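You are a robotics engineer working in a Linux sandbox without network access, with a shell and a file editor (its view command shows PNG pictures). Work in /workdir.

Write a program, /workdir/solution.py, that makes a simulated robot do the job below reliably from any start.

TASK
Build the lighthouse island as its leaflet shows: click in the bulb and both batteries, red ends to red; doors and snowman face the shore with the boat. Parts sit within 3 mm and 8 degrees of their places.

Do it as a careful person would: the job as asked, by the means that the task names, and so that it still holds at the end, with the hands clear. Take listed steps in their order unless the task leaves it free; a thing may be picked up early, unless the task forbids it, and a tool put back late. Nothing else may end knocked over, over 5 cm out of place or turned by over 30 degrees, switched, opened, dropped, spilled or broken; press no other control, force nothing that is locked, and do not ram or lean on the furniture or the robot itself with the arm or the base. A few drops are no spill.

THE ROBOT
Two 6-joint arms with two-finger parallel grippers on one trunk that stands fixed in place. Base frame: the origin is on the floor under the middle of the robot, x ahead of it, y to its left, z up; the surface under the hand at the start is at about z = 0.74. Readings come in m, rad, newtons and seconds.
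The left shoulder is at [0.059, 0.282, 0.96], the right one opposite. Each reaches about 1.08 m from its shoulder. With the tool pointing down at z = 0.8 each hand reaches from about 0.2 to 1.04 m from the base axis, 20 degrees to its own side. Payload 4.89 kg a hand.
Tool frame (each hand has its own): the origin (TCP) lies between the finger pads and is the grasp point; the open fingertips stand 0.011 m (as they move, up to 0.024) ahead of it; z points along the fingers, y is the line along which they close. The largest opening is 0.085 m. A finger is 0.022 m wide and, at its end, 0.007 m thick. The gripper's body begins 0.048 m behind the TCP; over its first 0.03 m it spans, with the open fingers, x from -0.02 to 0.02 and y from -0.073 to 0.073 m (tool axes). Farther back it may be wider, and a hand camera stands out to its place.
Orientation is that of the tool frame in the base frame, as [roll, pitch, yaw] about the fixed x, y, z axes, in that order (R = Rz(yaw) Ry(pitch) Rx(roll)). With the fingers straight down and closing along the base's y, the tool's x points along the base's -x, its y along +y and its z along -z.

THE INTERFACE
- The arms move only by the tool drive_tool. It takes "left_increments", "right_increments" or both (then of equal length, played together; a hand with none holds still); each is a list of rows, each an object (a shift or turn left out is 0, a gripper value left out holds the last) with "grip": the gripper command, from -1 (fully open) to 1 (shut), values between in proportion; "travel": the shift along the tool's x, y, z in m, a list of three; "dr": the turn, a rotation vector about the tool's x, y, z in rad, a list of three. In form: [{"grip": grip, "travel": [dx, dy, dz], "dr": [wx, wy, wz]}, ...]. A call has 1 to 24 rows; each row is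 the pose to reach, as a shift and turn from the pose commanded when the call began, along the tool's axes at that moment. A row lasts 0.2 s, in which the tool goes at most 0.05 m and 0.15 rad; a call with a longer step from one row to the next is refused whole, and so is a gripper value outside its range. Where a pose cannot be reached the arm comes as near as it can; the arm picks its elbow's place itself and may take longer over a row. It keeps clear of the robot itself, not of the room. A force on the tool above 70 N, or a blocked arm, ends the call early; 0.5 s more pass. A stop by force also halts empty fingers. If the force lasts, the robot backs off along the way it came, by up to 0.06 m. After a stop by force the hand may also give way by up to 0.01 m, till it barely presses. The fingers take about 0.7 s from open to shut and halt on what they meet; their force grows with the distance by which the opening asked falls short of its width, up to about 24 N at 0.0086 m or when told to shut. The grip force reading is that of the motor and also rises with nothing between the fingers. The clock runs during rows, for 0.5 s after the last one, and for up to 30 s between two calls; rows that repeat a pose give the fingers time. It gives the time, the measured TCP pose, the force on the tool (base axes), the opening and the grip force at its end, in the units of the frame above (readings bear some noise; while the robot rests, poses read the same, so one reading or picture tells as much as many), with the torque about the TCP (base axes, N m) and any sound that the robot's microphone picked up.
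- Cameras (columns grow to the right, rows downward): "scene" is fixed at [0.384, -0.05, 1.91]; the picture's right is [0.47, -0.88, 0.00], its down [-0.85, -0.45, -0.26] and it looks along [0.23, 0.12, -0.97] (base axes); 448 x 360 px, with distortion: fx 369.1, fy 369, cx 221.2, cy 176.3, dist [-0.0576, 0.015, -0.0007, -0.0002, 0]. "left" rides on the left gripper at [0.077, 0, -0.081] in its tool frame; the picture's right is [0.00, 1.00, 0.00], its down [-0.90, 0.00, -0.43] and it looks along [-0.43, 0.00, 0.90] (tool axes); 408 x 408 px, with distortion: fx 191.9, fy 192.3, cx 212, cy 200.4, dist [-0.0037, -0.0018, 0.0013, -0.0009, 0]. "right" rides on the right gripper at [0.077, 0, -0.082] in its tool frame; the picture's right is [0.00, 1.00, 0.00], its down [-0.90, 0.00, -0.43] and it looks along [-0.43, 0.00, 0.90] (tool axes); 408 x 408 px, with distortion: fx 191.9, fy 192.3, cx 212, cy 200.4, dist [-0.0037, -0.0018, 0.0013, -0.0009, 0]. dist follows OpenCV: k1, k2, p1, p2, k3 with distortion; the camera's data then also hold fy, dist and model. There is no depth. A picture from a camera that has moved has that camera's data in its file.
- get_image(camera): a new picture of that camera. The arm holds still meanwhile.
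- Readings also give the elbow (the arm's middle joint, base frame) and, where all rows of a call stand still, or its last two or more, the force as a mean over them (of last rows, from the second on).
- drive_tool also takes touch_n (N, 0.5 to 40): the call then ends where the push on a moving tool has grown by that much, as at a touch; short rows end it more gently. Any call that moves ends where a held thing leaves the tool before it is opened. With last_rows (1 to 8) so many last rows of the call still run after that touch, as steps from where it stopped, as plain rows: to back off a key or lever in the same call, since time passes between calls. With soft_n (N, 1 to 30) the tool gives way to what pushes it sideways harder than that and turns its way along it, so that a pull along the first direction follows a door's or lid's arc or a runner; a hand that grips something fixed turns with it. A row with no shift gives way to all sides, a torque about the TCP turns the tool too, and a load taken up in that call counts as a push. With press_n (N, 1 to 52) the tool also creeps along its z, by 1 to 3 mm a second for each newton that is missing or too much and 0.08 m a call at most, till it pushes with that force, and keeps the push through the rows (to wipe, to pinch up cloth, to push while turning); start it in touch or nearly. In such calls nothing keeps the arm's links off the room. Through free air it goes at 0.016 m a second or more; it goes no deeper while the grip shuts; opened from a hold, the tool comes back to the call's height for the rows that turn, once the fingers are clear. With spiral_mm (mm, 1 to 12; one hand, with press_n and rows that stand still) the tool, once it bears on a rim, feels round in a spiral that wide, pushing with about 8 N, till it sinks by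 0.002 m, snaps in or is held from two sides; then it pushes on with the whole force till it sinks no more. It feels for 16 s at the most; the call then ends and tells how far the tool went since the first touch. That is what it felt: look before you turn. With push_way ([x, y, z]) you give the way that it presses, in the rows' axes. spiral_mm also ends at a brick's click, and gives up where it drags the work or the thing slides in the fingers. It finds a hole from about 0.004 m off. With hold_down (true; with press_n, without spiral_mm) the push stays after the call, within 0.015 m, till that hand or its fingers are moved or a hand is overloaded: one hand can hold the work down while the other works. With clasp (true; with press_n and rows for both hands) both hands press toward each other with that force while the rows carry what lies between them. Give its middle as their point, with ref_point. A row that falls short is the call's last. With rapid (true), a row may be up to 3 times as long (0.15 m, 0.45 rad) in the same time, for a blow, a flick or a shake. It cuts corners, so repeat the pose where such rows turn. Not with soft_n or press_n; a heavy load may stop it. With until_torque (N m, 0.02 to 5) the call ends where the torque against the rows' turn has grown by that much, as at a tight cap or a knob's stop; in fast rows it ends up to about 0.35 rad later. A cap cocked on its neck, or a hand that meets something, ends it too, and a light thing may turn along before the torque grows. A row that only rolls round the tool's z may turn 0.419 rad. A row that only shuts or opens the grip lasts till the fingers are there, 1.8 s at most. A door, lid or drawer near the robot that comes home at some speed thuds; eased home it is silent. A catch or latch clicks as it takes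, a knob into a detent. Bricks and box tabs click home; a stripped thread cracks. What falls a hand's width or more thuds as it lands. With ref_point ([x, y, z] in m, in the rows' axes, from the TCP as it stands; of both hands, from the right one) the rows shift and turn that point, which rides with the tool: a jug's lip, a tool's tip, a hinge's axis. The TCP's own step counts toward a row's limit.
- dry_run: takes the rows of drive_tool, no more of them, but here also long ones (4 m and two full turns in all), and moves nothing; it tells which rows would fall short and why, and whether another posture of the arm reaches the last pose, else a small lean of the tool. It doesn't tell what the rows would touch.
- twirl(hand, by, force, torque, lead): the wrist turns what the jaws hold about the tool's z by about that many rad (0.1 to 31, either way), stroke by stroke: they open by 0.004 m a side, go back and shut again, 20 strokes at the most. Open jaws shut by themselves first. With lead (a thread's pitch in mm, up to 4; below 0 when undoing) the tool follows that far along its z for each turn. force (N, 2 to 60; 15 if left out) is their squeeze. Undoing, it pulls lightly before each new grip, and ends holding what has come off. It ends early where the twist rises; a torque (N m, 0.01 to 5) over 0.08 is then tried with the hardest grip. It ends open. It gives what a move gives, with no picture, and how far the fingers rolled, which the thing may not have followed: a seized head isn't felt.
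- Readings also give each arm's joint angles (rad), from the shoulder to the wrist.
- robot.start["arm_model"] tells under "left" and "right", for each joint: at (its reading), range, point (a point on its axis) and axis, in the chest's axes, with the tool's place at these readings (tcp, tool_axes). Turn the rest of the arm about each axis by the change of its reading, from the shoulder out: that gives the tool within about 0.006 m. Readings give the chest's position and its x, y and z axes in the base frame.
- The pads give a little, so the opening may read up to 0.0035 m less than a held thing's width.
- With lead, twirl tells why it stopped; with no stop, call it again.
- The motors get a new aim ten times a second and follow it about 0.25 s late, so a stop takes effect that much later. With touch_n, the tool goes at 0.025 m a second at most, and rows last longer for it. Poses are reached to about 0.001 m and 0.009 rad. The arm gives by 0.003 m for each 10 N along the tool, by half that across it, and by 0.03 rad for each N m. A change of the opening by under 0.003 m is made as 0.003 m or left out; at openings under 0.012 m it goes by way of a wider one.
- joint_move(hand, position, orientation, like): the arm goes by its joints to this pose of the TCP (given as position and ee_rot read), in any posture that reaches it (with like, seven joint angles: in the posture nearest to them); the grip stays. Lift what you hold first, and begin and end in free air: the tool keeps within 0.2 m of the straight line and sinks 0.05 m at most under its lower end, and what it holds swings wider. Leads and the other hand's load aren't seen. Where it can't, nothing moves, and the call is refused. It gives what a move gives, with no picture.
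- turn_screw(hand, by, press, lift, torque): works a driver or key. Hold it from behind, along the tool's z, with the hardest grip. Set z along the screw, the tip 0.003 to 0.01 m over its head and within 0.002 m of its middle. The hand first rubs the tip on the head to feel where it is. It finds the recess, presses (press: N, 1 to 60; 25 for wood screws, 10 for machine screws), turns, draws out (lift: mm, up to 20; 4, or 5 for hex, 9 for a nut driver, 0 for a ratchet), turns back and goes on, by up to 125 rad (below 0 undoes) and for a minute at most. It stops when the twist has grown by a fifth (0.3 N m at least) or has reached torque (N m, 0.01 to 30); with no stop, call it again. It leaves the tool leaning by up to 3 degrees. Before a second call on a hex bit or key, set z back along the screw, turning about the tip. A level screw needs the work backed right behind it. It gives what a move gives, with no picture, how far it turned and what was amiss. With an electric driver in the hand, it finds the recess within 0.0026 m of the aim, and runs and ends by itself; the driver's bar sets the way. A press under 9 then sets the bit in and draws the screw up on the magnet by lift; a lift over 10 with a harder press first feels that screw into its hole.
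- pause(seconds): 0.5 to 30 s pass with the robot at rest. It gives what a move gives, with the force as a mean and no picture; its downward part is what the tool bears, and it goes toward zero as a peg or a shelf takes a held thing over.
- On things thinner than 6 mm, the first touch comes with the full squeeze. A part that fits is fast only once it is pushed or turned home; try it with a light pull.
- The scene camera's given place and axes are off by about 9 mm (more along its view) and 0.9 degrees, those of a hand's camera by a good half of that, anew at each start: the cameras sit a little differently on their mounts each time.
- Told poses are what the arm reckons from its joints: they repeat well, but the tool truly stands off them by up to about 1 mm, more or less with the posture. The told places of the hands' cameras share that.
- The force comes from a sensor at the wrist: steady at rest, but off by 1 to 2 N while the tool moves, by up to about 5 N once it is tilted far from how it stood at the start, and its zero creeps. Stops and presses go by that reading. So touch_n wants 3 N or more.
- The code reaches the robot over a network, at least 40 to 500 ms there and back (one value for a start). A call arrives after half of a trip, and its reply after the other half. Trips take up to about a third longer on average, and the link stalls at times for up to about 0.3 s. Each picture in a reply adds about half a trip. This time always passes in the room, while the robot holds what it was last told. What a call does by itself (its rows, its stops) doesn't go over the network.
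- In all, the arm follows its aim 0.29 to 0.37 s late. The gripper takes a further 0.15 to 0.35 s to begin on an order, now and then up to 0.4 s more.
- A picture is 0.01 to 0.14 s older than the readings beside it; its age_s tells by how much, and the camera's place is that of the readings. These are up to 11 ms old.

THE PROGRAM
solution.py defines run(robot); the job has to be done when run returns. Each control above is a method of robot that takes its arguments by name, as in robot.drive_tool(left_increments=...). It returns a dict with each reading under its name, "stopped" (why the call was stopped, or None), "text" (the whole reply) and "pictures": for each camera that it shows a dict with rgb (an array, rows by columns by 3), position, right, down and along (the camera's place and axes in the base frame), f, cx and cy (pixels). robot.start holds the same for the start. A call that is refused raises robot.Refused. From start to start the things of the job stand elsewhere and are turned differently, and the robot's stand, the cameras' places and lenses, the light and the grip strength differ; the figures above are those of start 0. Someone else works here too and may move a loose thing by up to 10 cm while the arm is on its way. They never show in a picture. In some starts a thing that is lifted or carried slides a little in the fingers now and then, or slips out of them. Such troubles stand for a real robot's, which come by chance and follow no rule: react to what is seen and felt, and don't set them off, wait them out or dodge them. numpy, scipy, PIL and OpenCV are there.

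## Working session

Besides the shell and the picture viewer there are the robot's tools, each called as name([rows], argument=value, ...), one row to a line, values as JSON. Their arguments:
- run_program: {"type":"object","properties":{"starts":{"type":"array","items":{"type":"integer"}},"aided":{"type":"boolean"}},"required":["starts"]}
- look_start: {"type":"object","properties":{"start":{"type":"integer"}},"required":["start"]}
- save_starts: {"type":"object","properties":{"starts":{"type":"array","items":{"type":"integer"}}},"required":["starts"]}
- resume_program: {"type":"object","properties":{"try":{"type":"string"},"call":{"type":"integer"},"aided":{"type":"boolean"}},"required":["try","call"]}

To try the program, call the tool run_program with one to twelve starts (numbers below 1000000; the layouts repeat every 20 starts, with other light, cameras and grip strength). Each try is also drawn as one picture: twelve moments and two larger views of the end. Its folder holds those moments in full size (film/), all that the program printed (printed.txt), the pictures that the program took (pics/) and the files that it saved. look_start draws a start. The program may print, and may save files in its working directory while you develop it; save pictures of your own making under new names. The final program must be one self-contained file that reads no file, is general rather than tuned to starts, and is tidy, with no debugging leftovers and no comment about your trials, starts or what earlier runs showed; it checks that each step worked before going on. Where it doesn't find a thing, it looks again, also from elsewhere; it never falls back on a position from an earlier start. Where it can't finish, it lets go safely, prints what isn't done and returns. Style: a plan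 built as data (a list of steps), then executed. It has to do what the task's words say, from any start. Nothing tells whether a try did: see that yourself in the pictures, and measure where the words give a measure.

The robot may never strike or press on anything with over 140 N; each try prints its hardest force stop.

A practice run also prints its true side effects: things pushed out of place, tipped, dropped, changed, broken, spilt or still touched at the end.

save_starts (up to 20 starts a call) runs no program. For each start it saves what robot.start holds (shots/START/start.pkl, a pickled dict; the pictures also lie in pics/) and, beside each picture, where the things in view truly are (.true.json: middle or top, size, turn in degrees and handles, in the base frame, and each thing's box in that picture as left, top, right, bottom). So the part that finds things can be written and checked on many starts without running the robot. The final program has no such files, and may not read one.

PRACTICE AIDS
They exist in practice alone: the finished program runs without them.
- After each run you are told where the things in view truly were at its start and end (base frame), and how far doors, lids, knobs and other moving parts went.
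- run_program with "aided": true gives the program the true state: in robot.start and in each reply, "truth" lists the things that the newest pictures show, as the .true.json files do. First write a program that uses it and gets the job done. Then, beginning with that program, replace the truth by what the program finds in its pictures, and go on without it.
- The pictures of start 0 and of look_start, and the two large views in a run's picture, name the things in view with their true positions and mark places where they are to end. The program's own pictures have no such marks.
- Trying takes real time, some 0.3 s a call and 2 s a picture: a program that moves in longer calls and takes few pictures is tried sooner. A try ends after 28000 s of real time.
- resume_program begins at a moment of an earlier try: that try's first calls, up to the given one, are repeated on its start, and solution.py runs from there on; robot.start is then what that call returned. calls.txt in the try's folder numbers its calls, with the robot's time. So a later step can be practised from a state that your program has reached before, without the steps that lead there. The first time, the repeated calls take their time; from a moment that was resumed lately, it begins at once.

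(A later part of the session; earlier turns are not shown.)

```bash
cd /workdir && wc -l src/*.py && cat build.sh solution.py
```

```text
  197 src/a_geom.py
  211 src/b_parts.py
  236 src/c_view.py
  203 src/d_find.py
  252 src/e_arm.py
  123 src/f_bench.py
  405 src/g_job.py
 1627 total
#!/bin/bash
# concatenates src/*.py into full.py (the self-contained program)
cd /workdir; python - <<'P'
import glob
t='\n\n'.join(open(f).read().strip('\n')+'\n' for f in sorted(glob.glob('src/*.py')))
open('full.py','w').write(t)
P
import sys; sys.path.insert(0,'/workdir')
from full import *
from devlog import *
def run(robot):
    robot=Logged(robot); states={}; step=None
    try:
        b=Builder(robot); b.survey()
        trace('loose',[(t.kind.name,round(float(t.score),2)) for t in b.bench.loose])
        for step in PLAN:
            states[step.name]=(len(robot.log)-1,dump(b)); trace('==',step.name,len(robot.log)-1)
            if step.on and STEPS[step.on] not in b.bench.built: continue
            if not b.build(step):
                print('NOT DONE',step.name)
                if b.active.load: break
        states['end']=(len(robot.log)-1,dump(b))
        for h in b.hands: b.park(h)
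    except Exception as e:
        print(step and step.name,repr(e)); trace(traceback.format_exc())
    finally: robot.save(states=states)
```

```bash
cd /workdir && cat src/a_geom.py src/b_parts.py
```

```text
"""Builds the lighthouse island in the order of its leaflet.

The hand cameras are calibrated on the island, the parts are found by matching
their shapes, and each is fetched, measured in the hand, set in by touch and
checked in a picture. Shapes are given in millimetres, poses in metres.
"""
from collections import namedtuple
from dataclasses import dataclass, replace
from functools import cached_property, lru_cache
from itertools import product

import cv2
import numpy as np
from scipy.optimize import least_squares
from scipy.spatial.transform import Rotation

MM = 1e-3
DEG = np.pi / 180
UP = np.array([0.0, 0.0, 1.0])
TABLE = 0.74
TRACE = []  # dev
def trace(*a): TRACE.append(' '.join(np.array2string(np.asarray(x, float), precision=2, suppress_small=True) if isinstance(x, (np.ndarray, float, np.floating)) else str(x) for x in a))  # dev


# ---------------------------------------------------------------- poses

def unit(v):
    v = np.asarray(v, float)
    return v / np.maximum(np.linalg.norm(v, axis=-1, keepdims=True), 1e-12)


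def wrap(angle):
    return (angle + np.pi) % (2 * np.pi) - np.pi


def frame(place=(0, 0, 0), axes=None, yaw=0.0):
    pose = np.eye(4)
    pose[:3, 3] = place
    c, s = np.cos(yaw), np.sin(yaw)
    pose[:3, :3] = [[c, -s, 0], [s, c, 0], [0, 0, 1]] if axes is None else axes
    return pose


def twist(x):
    """The pose for a shift and a rotation vector."""
    return frame(x[:3], cv2.Rodrigues(np.array(x[3:6], float))[0])


def untwist(pose):
    return np.r_[pose[:3, 3], Rotation.from_matrix(pose[:3, :3]).as_rotvec()]


def inverse(pose):
    return frame(-pose[:3, :3].T @ pose[:3, 3], pose[:3, :3].T)


def apply(pose, points):
    return np.asarray(points, float) @ pose[:3, :3].T + pose[:3, 3]


def shifted(pose, by):
    return frame(pose[:3, 3] + by, pose[:3, :3])


def yaw_of(pose):
    return np.arctan2(-pose[0, 1], pose[1, 1])


def angle_between(a, b):
    return np.arccos(np.clip(unit(a) @ unit(b), -1, 1))


def gap(a, b):
    return np.linalg.norm(a[:3, 3] - b[:3, 3])


# ---------------------------------------------------------------- shapes

def skin(loops, colours):
    """A surface over anticlockwise loops of points, with a colour for each band."""
    n = len(loops[0])
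    i = np.arange(n)
    j = (i + 1) % n
    if isinstance(colours, str):
        colours = [colours] * (len(loops) - 1)
    faces = [np.r_[np.c_[i, j, j + n], np.c_[i, j + n, i + n]] + k * n for k in range(len(loops) - 1)]
    return np.concatenate(loops), np.concatenate(faces), np.repeat(colours, 2 * n)


def loft(outlines, colours):
    return skin([np.c_[xy, np.full(len(xy), z)] for xy, z in outlines], colours)


def lathe(profile, colours, n=32, at=(0, 0)):
    a = np.arange(n) * 2 * np.pi / n
    circle = np.c_[np.cos(a), np.sin(a)] * (1 + (np.pi / n) ** 2 / 3)
    return loft([(at + r * circle, z) for r, z in profile], colours)


def disc(r, z0, z1, colour, at=(0, 0), n=16):
    return lathe([(0, z0), (r, z0), (r, z1), (0, z1)], colour, n, at)


def prism(outline, z0, z1, colour):
    xy = np.array(outline, float)
    a, b = xy[1] - xy[0], xy[2] - xy[1]
    xy = xy if a[0] * b[1] > a[1] * b[0] else xy[::-1]
    middle = np.tile(xy.mean(0), (len(xy), 1))
    return loft([(middle, z0), (xy, z0), (xy, z1), (middle, z1)], colour)


def rectangle(x0, x1, y0, y1):
    return np.array([(x0, y0), (x1, y0), (x1, y1), (x0, y1)], float)


def box(x0, x1, y0, y1, z0, z1, colour):
    return prism(rectangle(x0, x1, y0, y1), z0, z1, colour)


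def moved(piece, pose):
    return (apply(pose, piece[0]),) + piece[1:]


Z_TO_X = frame(axes=[[0, 0, 1], [1, 0, 0], [0, 1, 0]])


class Mesh:
    """Coloured triangles. A clear thing shows by its hoops instead: radius, height, bright (1) or dark (-1)."""

    def __init__(self, pieces, hoops=()):
        around = np.arange(36) * 10 * DEG
        self.hoops = np.array([(r * MM * np.cos(a), r * MM * np.sin(a), z * MM, shade)
                               for r, z, shade in hoops for a in around]).reshape(-1, 4)
        self.points = np.concatenate([p[0] for p in pieces]) * MM
        starts = np.cumsum([0] + [len(p[0]) for p in pieces])
        owner = np.repeat(np.arange(len(pieces)), np.diff(starts))
        _, first, same = np.unique(np.c_[np.round(self.points * 1e6) + 0.0, owner], axis=0,
                                   return_index=True, return_inverse=True)
        faces = first[same.ravel()][np.concatenate([p[1] + s for p, s in zip(pieces, starts)])]
        a, b, c = self.points[faces.T]
        normals = np.cross(b - a, c - a)
        real = np.linalg.norm(normals, axis=1) > 1e-12
        self.faces, self.normals = faces[real], unit(normals[real])
        self.colours = np.concatenate([p[2] for p in pieces])[real]
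        self.layer = owner[self.faces[:, 0]]
        sides = {}
        for k, face in enumerate(self.faces.tolist()):
            for ends in zip(face, face[1:] + face[:1]):
                sides.setdefault((min(ends), max(ends)), []).append(k)
        self.edges = np.array(list(sides))
        self.sides = np.array([(s[0], s[-1]) for s in sides.values()])
        p, q = self.sides.T
        self.sharp = ((self.normals[p] * self.normals[q]).sum(1) < 0.8) | (self.colours[p] != self.colours[q])
        self.sharp |= p == q
        self.middle = (self.points.min(0) + self.points.max(0)) / 2

    @cached_property
    def cloud(self):
        """Points along all edges, thinned to one in 5 mm."""
        a, b = self.points[self.edges.T]
        points = np.concatenate([self.points] + [a + share * (b - a) for share in np.linspace(0, 1, 16)[1:-1]])
        return points[np.unique(np.floor(points / (5 * MM)), axis=0, return_index=True)[1]]

    @cached_property
    def coat(self):
        """Points all over the faces, less than 2 mm apart."""
        def shares(a, b):
            return np.linspace(0, 1, 2 + int(np.linalg.norm(b - a) / (1.4 * MM)))[:, None]

        points = []
        for corners in self.points[self.faces]:
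            lengths = np.linalg.norm(np.roll(corners, 1, 0) - np.roll(corners, 2, 0), axis=1)
            a, b, c = corners[np.argsort(lengths)]
            points.append((a + shares(a, b)[:, None] * (b + shares(b, c) * (c - b) - a)).reshape(-1, 3))
        return np.concatenate(points)

    def facing(self, eye):
        return ((eye - self.points[self.faces[:, 0]]) * self.normals).sum(1) > 0

    def cast(self, eye, rays):
        """How far each unit ray from the eye goes till it meets a face, and which."""
        front = np.flatnonzero(self.facing(eye))
        if not len(front):
            return np.full(len(rays), np.inf), np.zeros(len(rays), int)
        a, b, c = self.points[self.faces[front].T] - eye
        ab, bc, ca = (rays @ np.cross(p, q).T for p, q in ((a, b), (b, c), (c, a)))
        volume = (np.cross(a, b) * c).sum(1)
        depth = np.where((ab <= 0) & (bc <= 0) & (ca <= 0), volume / np.minimum(ab + bc + ca, -1e-15), np.inf)
        return depth.min(1), front[depth.argmin(1)]

    def hides(self, pose, eye, points):
        if len(self.hoops):
            return np.zeros(len(points), bool)
        ways = (points - eye) @ pose[:3, :3]
        return self.cast(apply(inverse(pose), eye), unit(ways))[0] < np.linalg.norm(ways, axis=1) - 0.6 * MM


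# ---------------------------------------------------------------- the kit

def octagon(x, y, cut):
    half = np.array([(x - cut, -y), (x, cut - y), (x, y - cut), (x - cut, y)])
    return np.r_[half, -half]


def slab(x, y, cut, z0, z1, r, colour):
    """An octagonal slab whose top edge is rounded."""
    bends = [(r - r * np.cos(a), z1 - r + r * np.sin(a)) for a in np.arange(4) * 30 * DEG]
    outlines = [(octagon(x - k, y - k, cut - 0.586 * k), z) for k, z in [(0, z0), *bends]]
    return loft(outlines + [(np.zeros((8, 2)), z1)], colour)


def island_mesh():
    pieces = [slab(139.4, 74.3, 27.4, 0.3, 12.5, 9, "blue"), slab(132.9, 69, 28, 12.5, 23.6, 5.2, "sand"),
              disc(23.35, 24, 29.3, "white", (-85, 18), 32), box(-13.3, 57.3, 1.75, 54.25, 24, 29.9, "dark")]
    for y in (13.5, 42.5):
        pieces += [box(48.2, 51.1, y - 4.7, y + 4.7, 30, 40.9, "red"),
                   box(-7, -4.2, y - 4.7, y + 4.7, 30, 40.9, "white")]
        pieces += [box(13.2, 30.8, y + s * 7.5, y + s * 10.4, 30, 37.1, "dark") for s in (1, -1)]
    pieces += [disc(3.95, 24, 31.4, "sand", at) for at in ((106, 36), (100, -38), (-80, -46))]
    pieces += [box(x - 3.75, x + 3.75, -46 + s * 10.65, -46 + s * 14.35, 24, 29.2, "brown")
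               for x in (4, -16) for s in (1, -1)]
    return Mesh(pieces + [box(-32.9, -29.1, -50.75, -41.25, 24, 29.2, "brown")])


def leaflet_mesh():
    return Mesh([loft([(rectangle(x, x + 3, -214, 214), 5 + 1.555 * x) for x in (0, 172)], "white")])


def ring_mesh(r, colour):
    return Mesh([lathe([(0, 0), (r, 0), (r - 2.3, 26), (r - 7.7, 26), (r - 7.7, 31.8), (r - 8.9, 33), (0, 33)],
                       colour)])


def battery_mesh():
    body = lathe([(0, -24.7), (6.8, -24.7), (6.8, 10.9), (6.8, 24.5), (0, 24.5)], ["blue", "blue", "red", "red"], 20)
    return Mesh([moved(body, Z_TO_X)])


def cottage_mesh():
    outer, inner = rectangle(-39, 39, -30, 30), rectangle(-36, 36, -27, 27)
    return Mesh([loft([(inner, 0), (outer, 0), (outer, 37.6), (inner, 37.6), (inner, 0)], "mint")])


def roof_mesh():
    return Mesh([box(-35.3, 35.3, -26.4, 26.4, 0, 7.5, "white"),
                 moved(prism([(-34.2, 7.5), (34.2, 7.5), (0, 26.5)], -43, 43, "red"), Z_TO_X),
                 box(-7.9, 7.9, -7.9, 7.9, 22, 43.3, "white")])


def gallery_mesh():
    return Mesh([lathe([(0, 0), (18, 0), (26.9, 8), (26.9, 12), (20.6, 12), (20.6, 16.6), (17.4, 16.6), (17.4, 12),
                        (0, 12)], "dark"),
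                 lathe([(0, 12), (3.4, 12), (3.4, 18.8), (2.4, 19.8), (0, 19.8)], "yellow", 12),
                 lathe([(25.1, 19.7), (26.5, 19.7), (26.5, 21.1), (25.1, 21.1), (25.1, 19.7)], "dark")])


def bulb_mesh():
    return Mesh([lathe([(0, 0), (6.4, 0), (6.4, 11.2), (5.7, 11.21), (7.2, 15.2), (6.1, 21.1), (2, 25.2), (0, 25.2)],
                       ["green"] * 3 + ["yellow"] * 4, 20)])


def pane_mesh():
    return Mesh([lathe([(14.3, 0), (17, 0), (17, 36), (14.3, 36), (14.3, 0)], "glass")],
                [(16.1, 0.4, 1), (16, 7, -1), (16, 27.2, -1), (15.6, 36.1, 1)])


def dome_mesh():
    return Mesh([lathe([(0, 0), (13.3, 0), (13.3, 6.7), (19.9, 6.7), (19.9, 9.7), (14.2, 16), (5.9, 20.5),
                        (5.9, 29.2), (3, 34), (0, 34)], "red")])


def trunk_mesh():
    return Mesh([lathe([(0, 0), (12, 0), (6.7, 14), (6.1, 63.8), (4, 63.8), (4, 71.6), (3, 72.6), (0, 72.6)],
                       "brown", 20)])


def crown_mesh():
    stations = ((7.5, 2.6, 12.2), (11.9, 5.1, 14.9), (21.2, 5.4, 11.3), (28.7, 0.5, 1.3))
    leaf = skin([np.array([(r, -w, z - 0.6), (r, w, z - 0.6), (r, w, z), (r, -w, z)]) for r, w, z in stations],
                "green")
    stem = lathe([(0, 0), (8.1, 0), (8.1, 10.6), (6.7, 11.6), (6.6, 25.6), (2.8, 28.8), (0, 28.8)], "green", 16)
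    return Mesh([moved(leaf, frame(yaw=k * 2 * np.pi / 7)) for k in range(7)] + [stem])


def snowman_mesh():
    return Mesh([lathe([(0, 0), (12, 0), (14, 6.7), (12.1, 14.8), (6.9, 18.9), (9.7, 23.3), (9.5, 27.1), (8.6, 30.4),
                        (5.7, 34.1), (6.8, 36.7), (6.8, 41.1), (6.9, 43.7), (5.9, 43.7), (1.2, 51.5), (1.8, 53),
                        (0, 54.6)], ["sand"] * 10 + ["white", "white", "red", "white", "white"], 20)])


def boat_mesh():
    def deck(k):
        return np.array([(k - 30, k - 11.9), (9.1 - 0.3 * k, k - 13.9), (31.3 - 2 * k, 0),
                         (9.1 - 0.3 * k, 13.9 - k), (k - 30, 11.9 - k)])
    keel = np.array([(-26.3, -8.7), (8.3, -8.7), (20.5, 0), (8.3, 8.7), (-26.3, 8.7)])
    hull = loft([(0 * keel, 0), (keel, 0), (deck(0.5), 13.9), (deck(0), 15.4), (deck(1.4), 15.4), (0 * keel, 15.4)],
                ["navy", "navy", "white", "white", "navy"])
    return Mesh([hull, box(-3.8, 7.9, -4.9, 4.9, 15.4, 21.5, "green"), box(-21, -7.1, -6.6, 6.6, 15.4, 25.3, "red")])


@dataclass(frozen=True)
class Grip:
    """Fingers across `width` with their ends at `tips`, no corner of them under `floor`."""
    width: float
    tips: tuple
    floor: float
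    yaws: tuple = tuple(range(0, 360, 15))
    final: bool = True


@dataclass(frozen=True, eq=False)
class Rest:
    """A way to lie on the table: the part's pose over its spot, and the grips there."""
    grips: tuple
    pose: np.ndarray = None
    turns: int = 0

    @property
    def finals(self):
        return [grip for grip in self.grips if grip.final]


@dataclass(frozen=True)
class Front:
    """Marks on a part's -y side (radius, height, bearing, angle to the plain wall beside) and their contrast."""
    marks: tuple
    tone: int
    contrast: float


@dataclass(frozen=True, eq=False)
class Kind:
    """A sort of part. Its shape is the same after 1 / `symmetry` of a turn, or any turn for 0."""
    name: str
    mesh: Mesh
    colour: str
    symmetry: int
    rests: tuple
    front: Front = None


def standing(name, mesh, colour, symmetry, *grips, front=None):
    return Kind(name, mesh, colour, symmetry, (Rest(grips, np.eye(4), symmetry),), front)


def ring(name, r, colour, front=None):
    return standing(name, ring_mesh(r, colour), colour, 0, Grip(2 * r - 1.8, (0, 0, 8), 3), front=front)


ENDWISE, CROSSWISE = (0, 180), (90, 270)
ISLAND = standing("island", island_mesh(), "sand", 1)
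LEAFLET = standing("leaflet", leaflet_mesh(), "white", 1)
BATTERY = Kind("battery", battery_mesh(), "red", 1,
               (Rest((Grip(13.7, (0, 0, 3.5), 1.5, ENDWISE),), frame((0, 0, 6.85 * MM)), 1),))
COTTAGE = standing("cottage", cottage_mesh(), "mint", 2, Grip(60, (0, 0, 20), 10, ENDWISE),
                   front=Front(((30.3, 8, 0, 24), (30.3, 14, 0, 24), (30.3, 25, 0, 24)), 1, 0.7))
ROOF = standing("roof", roof_mesh(), "red", 2, Grip(15.8, (0, 0, 26), 23.5, ENDWISE),
                Grip(15.8, (0, 0, 28.5), 24, CROSSWISE))
WIDEST = ring("widest ring", 29, "red", Front(tuple((29.3, z, a, 22) for z in (8, 14) for a in (-6, 0, 6)), 1, -0.6))
WIDE = ring("wide ring", 26.8, "white")
MEDIUM = ring("medium ring", 24.6, "red")
NARROW = ring("narrow ring", 22.4, "white")
NARROWEST = ring("narrowest ring", 20.2, "red")
GALLERY = standing("gallery", gallery_mesh(), "dark", 0, Grip(53.6, (0, 0, 4), 2))
BULB = Kind("bulb", bulb_mesh(), "yellow", 0,
            (Rest((Grip(14, (8, 0, 2), 1.5, ENDWISE),), frame((-12.6 * MM, 0, 7 * MM)) @ Z_TO_X, 1),))
PANE = standing("pane", pane_mesh(), "glass", 0, Grip(33, (0, 0, 15), 12))
DOME = standing("dome", dome_mesh(), "red", 0, Grip(11.5, (0, 0, 21.5), 18.5))
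TRUNK = standing("palm trunk", trunk_mesh(), "brown", 0, Grip(13, (0, 0, 42), 30))
CROWN = standing("palm crown", crown_mesh(), "green", 7, Grip(14, (0, 0, 17), 16))
SNOWMAN = standing("snowman", snowman_mesh(), "sand", 0, Grip(18.4, (0, 0, 21), 17.5),
                   front=Front(((13.2, 11.5, 0, 15), (9.9, 25.3, 0, 20), (6.9, 38.3, 22, 26), (6.9, 38.3, -22, 26)),
                               0, -0.3))
BOAT = standing("boat", boat_mesh(), "red", 1, Grip(25.6, (-4, 0, 9.5), 8.5, ENDWISE),
                Grip(59, (0, 0, 8), 3, CROSSWISE, final=False))


# ---------------------------------------------------------------- the hand

LENS = twist([0.077, 0, -0.0812, 0, -0.4446, 0]) @ frame(yaw=90 * DEG)
OPEN = 0.0853


def tip_length(opening):
    """How far the fingertips stand ahead of the TCP; they swing on links."""
    return np.sqrt(0.0575 ** 2 - (opening / 2 - 0.0057) ** 2) - 0.033


@lru_cache(maxsize=None)
def gripper_mesh(opening_mm):
    """The gripper as it hides things from its camera, with a small margin."""
    h, t = opening_mm / 2, tip_length(opening_mm * MM) / MM
    links = ((11.5, [(h - 0.6, t + 0.5), (h - 0.6, t - 38), (h + 8.5, t - 38), (h + 8.5, t + 0.5)]),
             (8, [(h + 7, t - 2), (h + 7, t - 38), (h + 16, t - 38), (h + 14.5, t - 12)]),
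             (14, [(h + 1, t - 37), (h + 1, t - 50), (h + 26, t - 58), (h + 32, t - 47), (h + 15, t - 35)]),
             (19.5, [(h + 1, t - 43), (5, -75), (21, -84), (h + 15, t - 46)]),
             (12, [(h + 17, t - 52), (53, -82), (70, -78), (h + 33, t - 49)]))
    fingers = [moved(prism(np.array(outline) * (s, 1), -half, half, "dark"), Z_TO_X)
               for half, outline in links for s in (1, -1)]
    return Mesh(fingers + [box(-16, 16, -22, 22, -75, -48, "dark"), box(-30, 30, -45, 45, -75, -62, "dark")])


@lru_cache(maxsize=None)
def hand_cloud(opening_mm):
    """Points all over the gripper, its camera and its stem, in the tool frame."""
    rest = Mesh([disc(39, -200, -66, "dark", n=10), box(60, 102, -16, 16, -116, -72, "dark"),
                 box(35, 85, -10, 10, -135, -95, "dark")])
    return np.r_[gripper_mesh(opening_mm).cloud, rest.cloud]
```

```bash
cd /workdir && cat src/c_view.py src/d_find.py
```

```text
# ---------------------------------------------------------------- pictures

# Brightness, red to green and blue to green, as logarithms relative to the table's: middles and spreads.
COLOURS = {
    "table": ((-0.1, 0.0, 0.0), (0.4, 0.035, 0.03)),
    "glass": ((0.1, 0.0, -0.02), (0.3, 0.04, 0.03)),
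    "white": ((0.2, 0.15, -0.09), (0.3, 0.045, 0.035)),
    "dark": ((-0.8, 0.14, -0.07), (0.35, 0.05, 0.04)),
    "sand": ((-0.15, 0.26, -0.33), (0.3, 0.05, 0.06)),
    "brown": ((-0.6, 0.39, -0.37), (0.3, 0.07, 0.09)),
    "red": ((-0.5, 0.85, -0.08), (0.45, 0.25, 0.08)),
    "green": ((-0.65, -0.35, -0.33), (0.4, 0.13, 0.1)),
    "yellow": ((-0.25, 0.33, -0.78), (0.3, 0.07, 0.2)),
    "mint": ((-0.1, -0.11, -0.08), (0.4, 0.045, 0.03)),
    "navy": ((-0.8, 0.05, 0.05), (0.3, 0.08, 0.06)),
    "blue": ((-0.75, -0.22, 0.08), (0.3, 0.08, 0.04)),
}
CHANNEL = {name: k for k, name in enumerate(COLOURS)}
Outline = namedtuple("Outline", "points pixels normals weight telling shade")


class View:
    """One picture of a hand camera, with the camera's true place."""

    def __init__(self, picture, mount, opening, tint=None):
        self.rgb = picture["rgb"].astype(np.float32)
        self.size = np.array(self.rgb.shape[1::-1])
        self.focal = np.array([picture["f"], picture.get("fy", picture["f"])])
        self.centre = np.array([picture["cx"], picture["cy"]])
        self.distortion = np.array(picture.get("dist", np.zeros(5)), float)
        axes = np.array([picture["right"], picture["down"], picture["along"]]).T
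        self.told = frame(picture["position"], Rotation.from_matrix(axes).as_matrix())
        self.tool = self.told @ inverse(LENS)
        self.opening = opening
        self.mount(mount)
        self.tint = self.table_tint() if tint is None else tint

    def mount(self, offset):
        self.pose = self.told @ offset
        self.eye = self.pose[:3, 3]
        gripper = gripper_mesh(round(self.opening / MM))
        covered = np.zeros(self.rgb.shape[:2], np.uint8)
        for face in self.pixels(apply(self.tool, gripper.points))[gripper.faces]:
            cv2.fillConvexPoly(covered, np.round(face).astype(np.int32), 1)
        self.free = cv2.dilate(covered, np.ones((5, 5))) == 0
        self.free[[0, 1, 2, -3, -2, -1]] = self.free[:, [0, 1, 2, -3, -2, -1]] = False

    def table_tint(self):
        ground = np.mgrid[-0.2:0.2:0.005, -0.2:0.2:0.005, 0:1].reshape(3, -1).T + (*self.eye[:2], TABLE)
        logs = np.log(self.rgb[self.cells(self.pixels(ground[self.sees(ground)]))] + 8)
        return np.median(logs[logs[:, 2] - logs[:, 0] > 0.5 * np.percentile(logs[:, 2] - logs[:, 0], 90)], axis=0)

    @cached_property
    def tones(self):
        logs = np.log(cv2.GaussianBlur(self.rgb, (3, 3), 0.6) + 8) - self.tint
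        return np.dstack([logs.mean(2), logs[..., 0] - logs[..., 1], logs[..., 2] - logs[..., 1]])

    @cached_property
    def shares(self):
        """For each pixel, how much it is of each colour."""
        like = np.dstack([np.exp(-0.5 * (((self.tones - middle) / spread) ** 2).sum(2))
                          for middle, spread in COLOURS.values()])
        return like / (like[..., CHANNEL["glass"] + 1:].sum(2) + like[..., :2].max(2) + 0.01)[..., None]

    @cached_property
    def ridges(self):
        """Thin bright (up to 1) and dark (down to -1) lines on things of the table's hue."""
        light = self.tones[..., 0].astype(np.float32)
        plain = cv2.erode((np.abs(self.tones[..., 1:]).max(2) < 0.09).astype(np.uint8) * self.free, np.ones((3, 3)))
        return np.clip((light - cv2.GaussianBlur(light, (0, 0), 1.8)) / 0.025, -1, 1) * plain

    @cached_property
    def slopes(self):
        """The products of the colours' slopes across and down, evened out between faint and strong edges."""
        soft = cv2.GaussianBlur(self.rgb, (0, 0), 0.8)
        across, down = (cv2.Sobel(soft, cv2.CV_32F, *order) / 8 for order in ((1, 0), (0, 1)))
        products = np.dstack([(across * across).mean(2), 2 * (across * down).mean(2), (down * down).mean(2)])
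        return products / (cv2.dilate(products[..., 0] + products[..., 2], np.ones((5, 5))) + 4)[..., None]

    def pixels(self, points):
        q = (points - self.eye) @ self.pose[:3, :3]
        x, y = (np.clip(q[..., k] / np.maximum(q[..., 2], MM), -2.5, 2.5) for k in (0, 1))
        k1, k2, p1, p2, k3 = self.distortion
        r = x * x + y * y
        gain = 1 + r * (k1 + r * (k2 + r * k3))
        return np.stack([x * gain + 2 * p1 * x * y + p2 * (r + 2 * x * x),
                         y * gain + 2 * p2 * x * y + p1 * (r + 2 * y * y)], -1) * self.focal + self.centre

    def rays(self, pixels):
        flat = (np.asarray(pixels, float) - self.centre) / self.focal
        true = cv2.undistortPoints(flat.reshape(-1, 1, 2), np.eye(3), self.distortion)[:, 0]
        return unit(np.c_[true, np.ones(len(true))] @ self.pose[:3, :3].T)

    def on_level(self, pixels, z):
        rays = self.rays(pixels)
        return self.eye + rays * (z - self.eye[2]) / np.minimum(rays[:, 2:], -0.01)

    def cells(self, pixels):
        u, v = np.moveaxis(np.clip(np.round(pixels), 0, self.size - 1).astype(int), -1, 0)
        return v, u

    def sample(self, pixels):
        pixels = pixels.astype(np.float32)
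        return cv2.remap(self.rgb, pixels[..., 0], pixels[..., 1], cv2.INTER_CUBIC, borderMode=cv2.BORDER_REPLICATE)

    def sees(self, points, covers=()):
        seen = self.free[self.cells(self.pixels(points))]
        for mesh, pose in covers:
            seen[seen] = ~mesh.hides(pose, self.eye, points[seen])
        return seen

    def outline(self, mesh, pose, covers=(), spacing=2.5):
        """Points on what shows of the mesh's edges or hoops."""
        if len(mesh.hoops):
            points, shade = mesh.hoops[:, :3], mesh.hoops[:, 3]
            way = self.pixels(apply(pose, points + 0.01 * np.cross(UP, points))) - self.pixels(apply(pose, points))
            weight = telling = np.ones(len(points))
        else:
            first, second = mesh.facing(apply(inverse(pose), self.eye))[mesh.sides.T]
            shown = np.flatnonzero((first != second) | (mesh.sharp & first))
            start, end = self.pixels(apply(pose, mesh.points))[mesh.edges[shown].T]
            length = np.linalg.norm(end - start, axis=1)
            count = np.where(length < 0.5, 0, np.maximum(1, np.round(length / spacing))).astype(int)
            edge = np.repeat(np.arange(len(shown)), count)
            share = ((np.arange(len(edge)) - (np.cumsum(count) - count)[edge] + 0.5) / count[edge])[:, None]
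            a, b = mesh.points[mesh.edges[shown[edge]].T]
            points, way, shade = a + share * (b - a), (end - start)[edge], np.zeros(len(edge))
            weight = length[edge] / count[edge] / spacing
            telling = np.where((first != second)[shown[edge]] & self.rim(mesh, pose, points, way), 1, 0.3)
        seen = self.sees(apply(pose, points), [(mesh, pose), *covers])
        return Outline(points[seen], self.pixels(apply(pose, points[seen])), unit(way)[seen, ::-1] * (1, -1),
                       weight[seen], telling[seen], shade[seen])

    def rim(self, mesh, pose, points, ways):
        """Which points of an outline have the background on one side."""
        if not len(points):
            return np.zeros(0, bool)
        beside = self.pixels(apply(pose, points)) + np.array([1, -1])[:, None, None] * unit(ways)[:, ::-1] * (1, -1)
        depths = mesh.cast(apply(inverse(pose), self.eye), self.rays(beside.reshape(-1, 2)) @ pose[:3, :3])[0]
        return np.isinf(depths).reshape(2, -1).any(0)

    def snap(self, outline, reach):
        """The offset to the likeliest edge or line along each normal, and its contrast."""
        steps = np.arange(-reach - 2, reach + 2.01, 0.5)
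        line = outline.pixels[:, None] + steps[:, None] * outline.normals[:, None]
        along = (outline.normals[:, ::-1] * (1, -1))[:, None]
        profile = sum(self.sample(line + k * along) for k in (-1, 0, 1)) / 3
        slope = np.linalg.norm(profile[:, 4:-2] - profile[:, 2:-4], axis=2) / np.sqrt(3)
        ridge = (2 * profile[:, 3:-3] - profile[:, 6:] - profile[:, :-6]).mean(2)
        signal = np.where(outline.shade[:, None], np.maximum(ridge * outline.shade[:, None], 0), slope)
        before, here, after, steps = signal[:, :-2], signal[:, 1:-1], signal[:, 2:], steps[4:-4]
        merit = np.where((here >= before) & (here > after), np.sqrt(here) * np.exp(-1.4 * (steps / reach) ** 2), 0)
        best = np.arange(len(line)), merit.argmax(1)
        bend = np.minimum(before[best] - 2 * here[best] + after[best], -1e-6)
        found = merit[best] > 0
        return found * (steps[best[1]] + 0.25 * (before[best] - after[best]) / bend), found * here[best]


def fit_edges(sights, spread, reaches):
    """Finds the numbers x, each about zero with its spread, that lay meshes on the edges in pictures.

    A sight is (view, mesh, covers, place), where place(x) gives the mesh's pose."""
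    spread = np.asarray(spread, float)
    basis = np.diag(spread)[spread > 0]
    x = np.zeros(len(basis))
    for reach in reaches:
        misses, slopes, weights = [], [], []
        for view, mesh, covers, place in sights:
            outline = view.outline(mesh, place(x @ basis), covers)
            if len(outline.points):
                offset, contrast = view.snap(outline, reach)
                nudged = np.array([apply(place(x @ basis + 0.01 * b), outline.points) for b in basis])
                slopes.append(((view.pixels(nudged) - outline.pixels) * outline.normals).sum(2).T / 0.01)
                misses.append(offset)
                weights.append(outline.weight * np.clip((contrast - 2.5) / 8, 0, 1))
        if not misses:
            break
        miss, slope, weight = np.concatenate(misses), np.concatenate(slopes), np.concatenate(weights)
        step = np.zeros(len(x))
        for scale in (1, 0.5, 0.3, 0.3, 0.3):
            trust = weight / (1 + ((slope @ step - miss) / (scale * reach)) ** 2) ** 2
            step = np.linalg.solve(slope.T @ (slope * trust[:, None]) + np.eye(len(x)), slope.T @ (trust * miss) - x)
        x += step
    return x @ basis


def refine(mesh, pose, views, spread, covers=(), reaches=(4, 3, 2, 1.5), pivot=None):
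    """The pose fitted to the pictures; it shifts and turns along the pivot's axes."""
    pivot = frame(pose[:3, 3]) if pivot is None else pivot
    rest = inverse(pivot) @ pose

    def place(x):
        return pivot @ twist(x) @ rest

    return place(fit_edges([(view, mesh, covers, place) for view in views], spread, reaches))


def support(view, mesh, pose, covers=()):
    """How well the mesh's silhouette lies on edges of the picture, from 0 to 1."""
    outline = view.outline(mesh, pose, covers)
    if not len(outline.points):
        return 0.0
    offset, contrast = view.snap(outline, 2.5)
    weight = outline.weight * outline.telling
    return (weight * np.exp(-(offset / 0.9) ** 2) * np.clip((contrast - 1.5) / 4, 0, 1)).sum() / (weight.sum() + 2)


def edge_match(view, outline, poses):
    """For each pose, how well the outline's points then lie on edges that run their way."""
    cells = view.cells(view.pixels(outline.points @ poses[:, :3, :3].transpose(0, 2, 1) + poses[:, None, :3, 3]))
    x, y = outline.normals.T
    edge = (view.slopes[cells] * np.c_[x * x, x * y, y * y]).sum(2)
    weight = outline.weight * outline.telling
    return (np.where(outline.shade, view.ridges[cells] * outline.shade, edge) * view.free[cells]) @ weight / (
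        weight.sum() + 2)


def locate(view, mesh, pose, pivot, ranges, covers=(), tries=3):
    """The likeliest poses, refined, within ranges of shift and turn along the pivot's axes."""
    ranges, rest = np.array(ranges, float), inverse(pivot) @ pose
    pitch = max(gap(view.pose, pose) / view.focal[0], ranges[:3].max() / 12)
    size = np.linalg.norm(apply(rest, mesh.points), axis=1).max()
    steps = [np.linspace(-r, r, 2 * int(np.ceil(r / p)) + 1) for r, p in zip(ranges, [pitch] * 3 + [2 * pitch / size] * 3)]
    shifts = np.array([frame(shift) for shift in product(*steps[:3])])
    found = []
    for turn in product(*steps[3:]):
        turned = twist((0, 0, 0, *turn)) @ rest
        poses = pivot @ shifts @ turned
        scores = edge_match(view, view.outline(mesh, pivot @ turned, covers, 4), poses)
        found += [(scores[k], poses[k]) for k in np.argsort(-scores)[:20]]
    best = []
    for _, pose in sorted(found, key=lambda f: -f[0]):
        if len(best) < tries and all(abs(untwist(inverse(other) @ pose) * np.repeat((1, size), 3)).max() > 2.5 * pitch
                                     for other in best):
            best.append(pose)
    return [refine(mesh, pose, [view], ranges / 2, covers, (2.5, 2, 1.5), pivot) for pose in best]
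# ---------------------------------------------------------------- finding things

@dataclass(eq=False)
class Thing:
    """Something seen lying at a spot, which is a level frame on the surface under it."""
    kind: Kind
    rest: Rest
    spot: np.ndarray
    score: float
    faced: bool = False

    def spans(self, places):
        """Which places lie within its bounds, seen from above."""
        points = apply(self.rest.pose, self.kind.mesh.points)[:, :2]
        local = apply(inverse(self.spot), places)[:, :2]
        return ((local > points.min(0) - 2 * MM) & (local < points.max(0) + 2 * MM)).all(1)

    def overlaps(self, other):
        return self.spans(other.spot[None, :3, 3])[0] or other.spans(self.spot[None, :3, 3])[0]

    @property
    def pose(self):
        return self.spot @ self.rest.pose

    @property
    def body(self):
        return self.kind.mesh, self.pose


class Stencil:
    """A grid of points on and round a mesh as a view has it, with the colours due there."""

    def __init__(self, view, kind, pose, n=14):
        mesh = kind.mesh
        corners = view.pixels(apply(pose, mesh.points))
        low, high = corners.min(0), corners.max(0)
        pitch = np.sqrt((high - low + 1).prod()) / n
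        across, down = (np.arange(a - 2.5 * pitch, b + 2.5 * pitch, pitch) for a, b in zip(low, high))
        rays = view.rays(np.dstack(np.meshgrid(across, down)).reshape(-1, 2))
        depth, face = mesh.cast(apply(inverse(pose), view.eye), rays @ pose[:3, :3])
        hit = np.isfinite(depth)
        near = cv2.dilate(hit.reshape(len(down), -1).astype(np.uint8), np.ones((5, 5))).ravel() > 0
        depth[~hit] = np.linalg.norm(apply(pose, mesh.middle) - view.eye)
        self.view, self.inside = view, hit[near]
        self.points = (view.eye + rays * depth[:, None])[near]
        self.channels = np.array([CHANNEL[c] for c in np.where(hit, mesh.colours[face], kind.colour)[near]], int)

    def match(self, points):
        """About 1 where the points have the colours due and the surroundings have not."""
        rows, columns = self.view.cells(self.view.pixels(points))
        share = self.view.shares[rows, columns, self.channels]
        worth = np.where(self.inside, (share - 0.2) / 0.8, -share) * self.view.free[rows, columns]
        return worth.sum(-1) / max(self.inside.sum(), 1)


@lru_cache(maxsize=16)
def seeds(view, colour, smallest=0.9):
    """The middles of the picture's patches of a colour, and their half widths, the widest first."""
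    patch = (cv2.GaussianBlur(view.shares[..., CHANNEL[colour]], (3, 3), 0) > 0.4) & view.free
    depth = cv2.GaussianBlur(cv2.distanceTransform(patch.astype(np.uint8), cv2.DIST_L2, 5), (3, 3), 0)
    rows, columns = np.nonzero((depth >= cv2.dilate(depth, np.ones((7, 7)))) & (depth > smallest))
    found = []
    for k in np.argsort(-depth[rows, columns]):
        pixel, half = np.array([columns[k], rows[k]], float), depth[rows[k], columns[k]]
        if all(np.linalg.norm(pixel - other) > 2 * size + 3 for other, size in found):
            found.append((pixel, half))
    return found


def settle(views, kind, rest, spot, span, turn):
    """The spot shifted by up to `span` and turned by up to `turn` till the colours agree best."""
    stencils = [Stencil(view, kind, spot @ rest.pose) for view in views]
    trials = np.array(list(product((0, -1, 1), (0, -1, 1), (0, -1, 1) if turn else (0,))))
    best, step = np.zeros(3), np.array([span, span, turn]) / 2
    for _ in range(5):
        moves = best + trials * step
        spots = np.array([frame(spot[:3, 3] + (x, y, 0), yaw=yaw_of(spot) + yaw) for x, y, yaw in moves])
        changes = spots @ inverse(spot)
        scores = sum(s.match(s.points @ changes[:, :3, :3].transpose(0, 2, 1) + changes[:, None, :3, 3])
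                     for s in stencils) / len(stencils)
        best, step = moves[scores.argmax()], step * 0.55
    return scores.max(), spots[scores.argmax()]


def hoop_match(view, mesh, pose, shifts):
    points = apply(pose, mesh.hoops[:, :3]) + shifts[:, None]
    return (view.ridges[view.cells(view.pixels(points))] * mesh.hoops[:, 3]).mean(1)


def rate(view, kind, pose, covers=()):
    """How surely the picture shows the kind in this pose, from 0 to 1."""
    if len(kind.mesh.hoops):
        looks = 2.5 * hoop_match(view, kind.mesh, pose, np.zeros((1, 3)))[0]
    else:
        stencil = Stencil(view, kind, pose)
        looks = stencil.match(stencil.points)
    return np.sqrt(np.clip(looks, 0, 1)) * support(view, kind.mesh, pose, covers)


def sharpen(view, kind, rest, spot, covers=(), reaches=(4, 3, 2, 1.5)):
    spread = (0.01, 0.01, 0, 0, 0, 0.3 * bool(rest.turns))
    pose = refine(kind.mesh, spot @ rest.pose, [view], spread, covers, reaches, spot)
    return Thing(kind, rest, pose @ inverse(rest.pose), rate(view, kind, pose, covers))


def search(views, kind, rest, place, span, yaws):
    """The best colour match for a kind near a place."""
    turn = (yaws[1] - yaws[0]) / 2 if len(yaws) > 1 else 0
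    return max((settle(views, kind, rest, frame(place, yaw=yaw), span, turn) for yaw in yaws), key=lambda m: m[0])


def yaws_of(rest, step):
    return np.arange(0, 360 / rest.turns - 1, step) * DEG if rest.turns else np.zeros(1)


def guesses(view, kind, rest, level, wanted):
    """Spots at a level where the picture may show the kind; `wanted` picks among places."""
    points = apply(rest.pose, kind.mesh.points)
    if len(kind.mesh.hoops):
        busy = cv2.blur(np.abs(view.ridges), (15, 15))
        pixels = np.argwhere(busy > 0.1 + np.median(busy[view.free]))[::2, ::-1]
        places = view.on_level(np.r_[pixels, [view.centre]], level + points[:, 2].max() / 2)
        places[:, 2] = level
        places = places[wanted(places)]
        for yaw in yaws_of(rest, 15) if len(places) else ():
            scores = hoop_match(view, kind.mesh, frame(yaw=yaw) @ rest.pose, places)
            if scores.max() > 0.15:
                yield frame(places[scores.argmax()], yaw=yaw)
        return
    height = 0.6 * points[kind.mesh.faces[kind.mesh.colours == kind.colour], 2].max()
    for pixel, _ in seeds(view, kind.colour):
        place = view.on_level([pixel], level + height) - height * UP
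        if wanted(place)[0]:
            span = np.linalg.norm(points[:, :2], axis=1).max()
            score, spot = search([view], kind, rest, place[0], span, yaws_of(rest, 45 if rest.turns < 4 else 26))
            if score > 0.25:
                yield spot


def front_scores(view, kind, pose, turns, covers=()):
    """For each turn of the part about its axis: how clearly its front marks show, and how squarely they face the eye."""
    r, z, bearing, beside = np.array(kind.front.marks).T
    angles = turns[:, None, None] + (bearing + np.array([[0], [-1], [1]]) * beside) * DEG
    points = apply(pose, np.stack([r * np.sin(angles), -r * np.cos(angles), z + 0 * angles], -1) * MM)
    pixels = view.pixels(points).reshape(len(turns), -1, 2).astype(np.float32)
    tone = cv2.remap(view.tones[..., kind.front.tone].astype(np.float32), pixels, None, cv2.INTER_LINEAR)
    tone = tone.reshape(angles.shape)
    clarity = np.clip((tone[:, :1] - tone[:, 1:]) / kind.front.contrast, -1, 1.5).mean((1, 2))
    eye = apply(inverse(pose), view.eye)
    square = np.cos(turns - np.arctan2(eye[0], -eye[1])) * (angle_between(eye, UP) > 22 * DEG)
    return clarity, square * view.sees(points.reshape(-1, 3), covers).reshape(len(turns), -1).all(1)


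def find_front(view, kind, pose, covers=()):
    """The turn that brings the part's front where the picture shows it, or None; and the turns ruled out."""
    turns = np.arange(360) * DEG
    clarity, square = front_scores(view, kind, pose, turns, covers)
    clarity = np.where((square > 0.55) & (np.arange(360) % (360 // kind.symmetry if kind.symmetry else 1) == 0), clarity, 0)
    best = turns[clarity.argmax()]
    weight = np.maximum(clarity - clarity.max() / 2, 0) * (abs(wrap(turns - best)) < 20 * DEG)
    turn = best + np.average(wrap(turns - best), weights=weight) if clarity.max() > 0.5 else None
    trace("front", kind.name, clarity.max(), turn and turn / DEG, square[clarity.argmax()])  # dev
    return turn, square > 0.8


def is_bare(view, spot, covers):
    """Whether the picture shows nothing but table round the spot."""
    points = np.mgrid[-0.04:0.041:0.005, -0.04:0.041:0.005, 0:1].reshape(3, -1).T + spot[:3, 3]
    points = points[view.sees(points, covers)]
    return len(points) > 30 and (abs(view.tones[view.cells(view.pixels(points))][:, 1:]).max(1) < 0.1).mean() > 0.9


def find_large(views, kind, places, yaws):
    """The island or the leaflet in several pictures, searched round the given places: score and pose."""
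    rest = kind.rests[0]
    _, spot = max((search(views, kind, rest, place, 0.14, yaws) for place in places), key=lambda m: m[0])
    return settle(views, kind, rest, spot, 0.02, 6 * DEG)


def calibrate(views, island):
    """How the camera that took these pictures of the island sits on its mount, and the island's pose."""
    def placer(view):
        return lambda x: view.pose @ inverse(view.told @ mount @ twist(x[:6])) @ island @ twist(x[6:])

    def misses(x):
        return np.r_[np.concatenate([(view.pixels(apply(placer(view)(x * spread), marks)) - pixels).ravel()
                                     for view, pixels in zip(views, seen)]), x]

    mount = inverse(views[0].told) @ views[0].pose
    spread = np.array([0.005] * 3 + [0.012] * 3 + [0.01, 0.01, 0, 0, 0, 0.05])
    marks = np.c_[octagon(0.13, 0.07, 0.03), np.full(8, 0.022)]
    seen = []
    for view in views:
        pose = settle([view], ISLAND, ISLAND.rests[0], island, 0.02, 5 * DEG)[1]
        pose = refine(ISLAND.mesh, pose, [view], (0.01, 0.01, 0.01, 0.02, 0.02, 0.05), reaches=(7, 5, 4, 3, 2))
        seen.append(view.pixels(apply(pose, marks)))
    x = least_squares(misses, np.zeros(12), loss="soft_l1").x * spread
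    for reaches in ((3, 2, 1.5, 1.5), ()):
        mount, island = mount @ twist(x[:6]), island @ twist(x[6:])
        for view in views:
            view.mount(mount)
        x = fit_edges([(view, ISLAND.mesh, (), placer(view)) for view in views], spread, reaches)
    return mount, island
```

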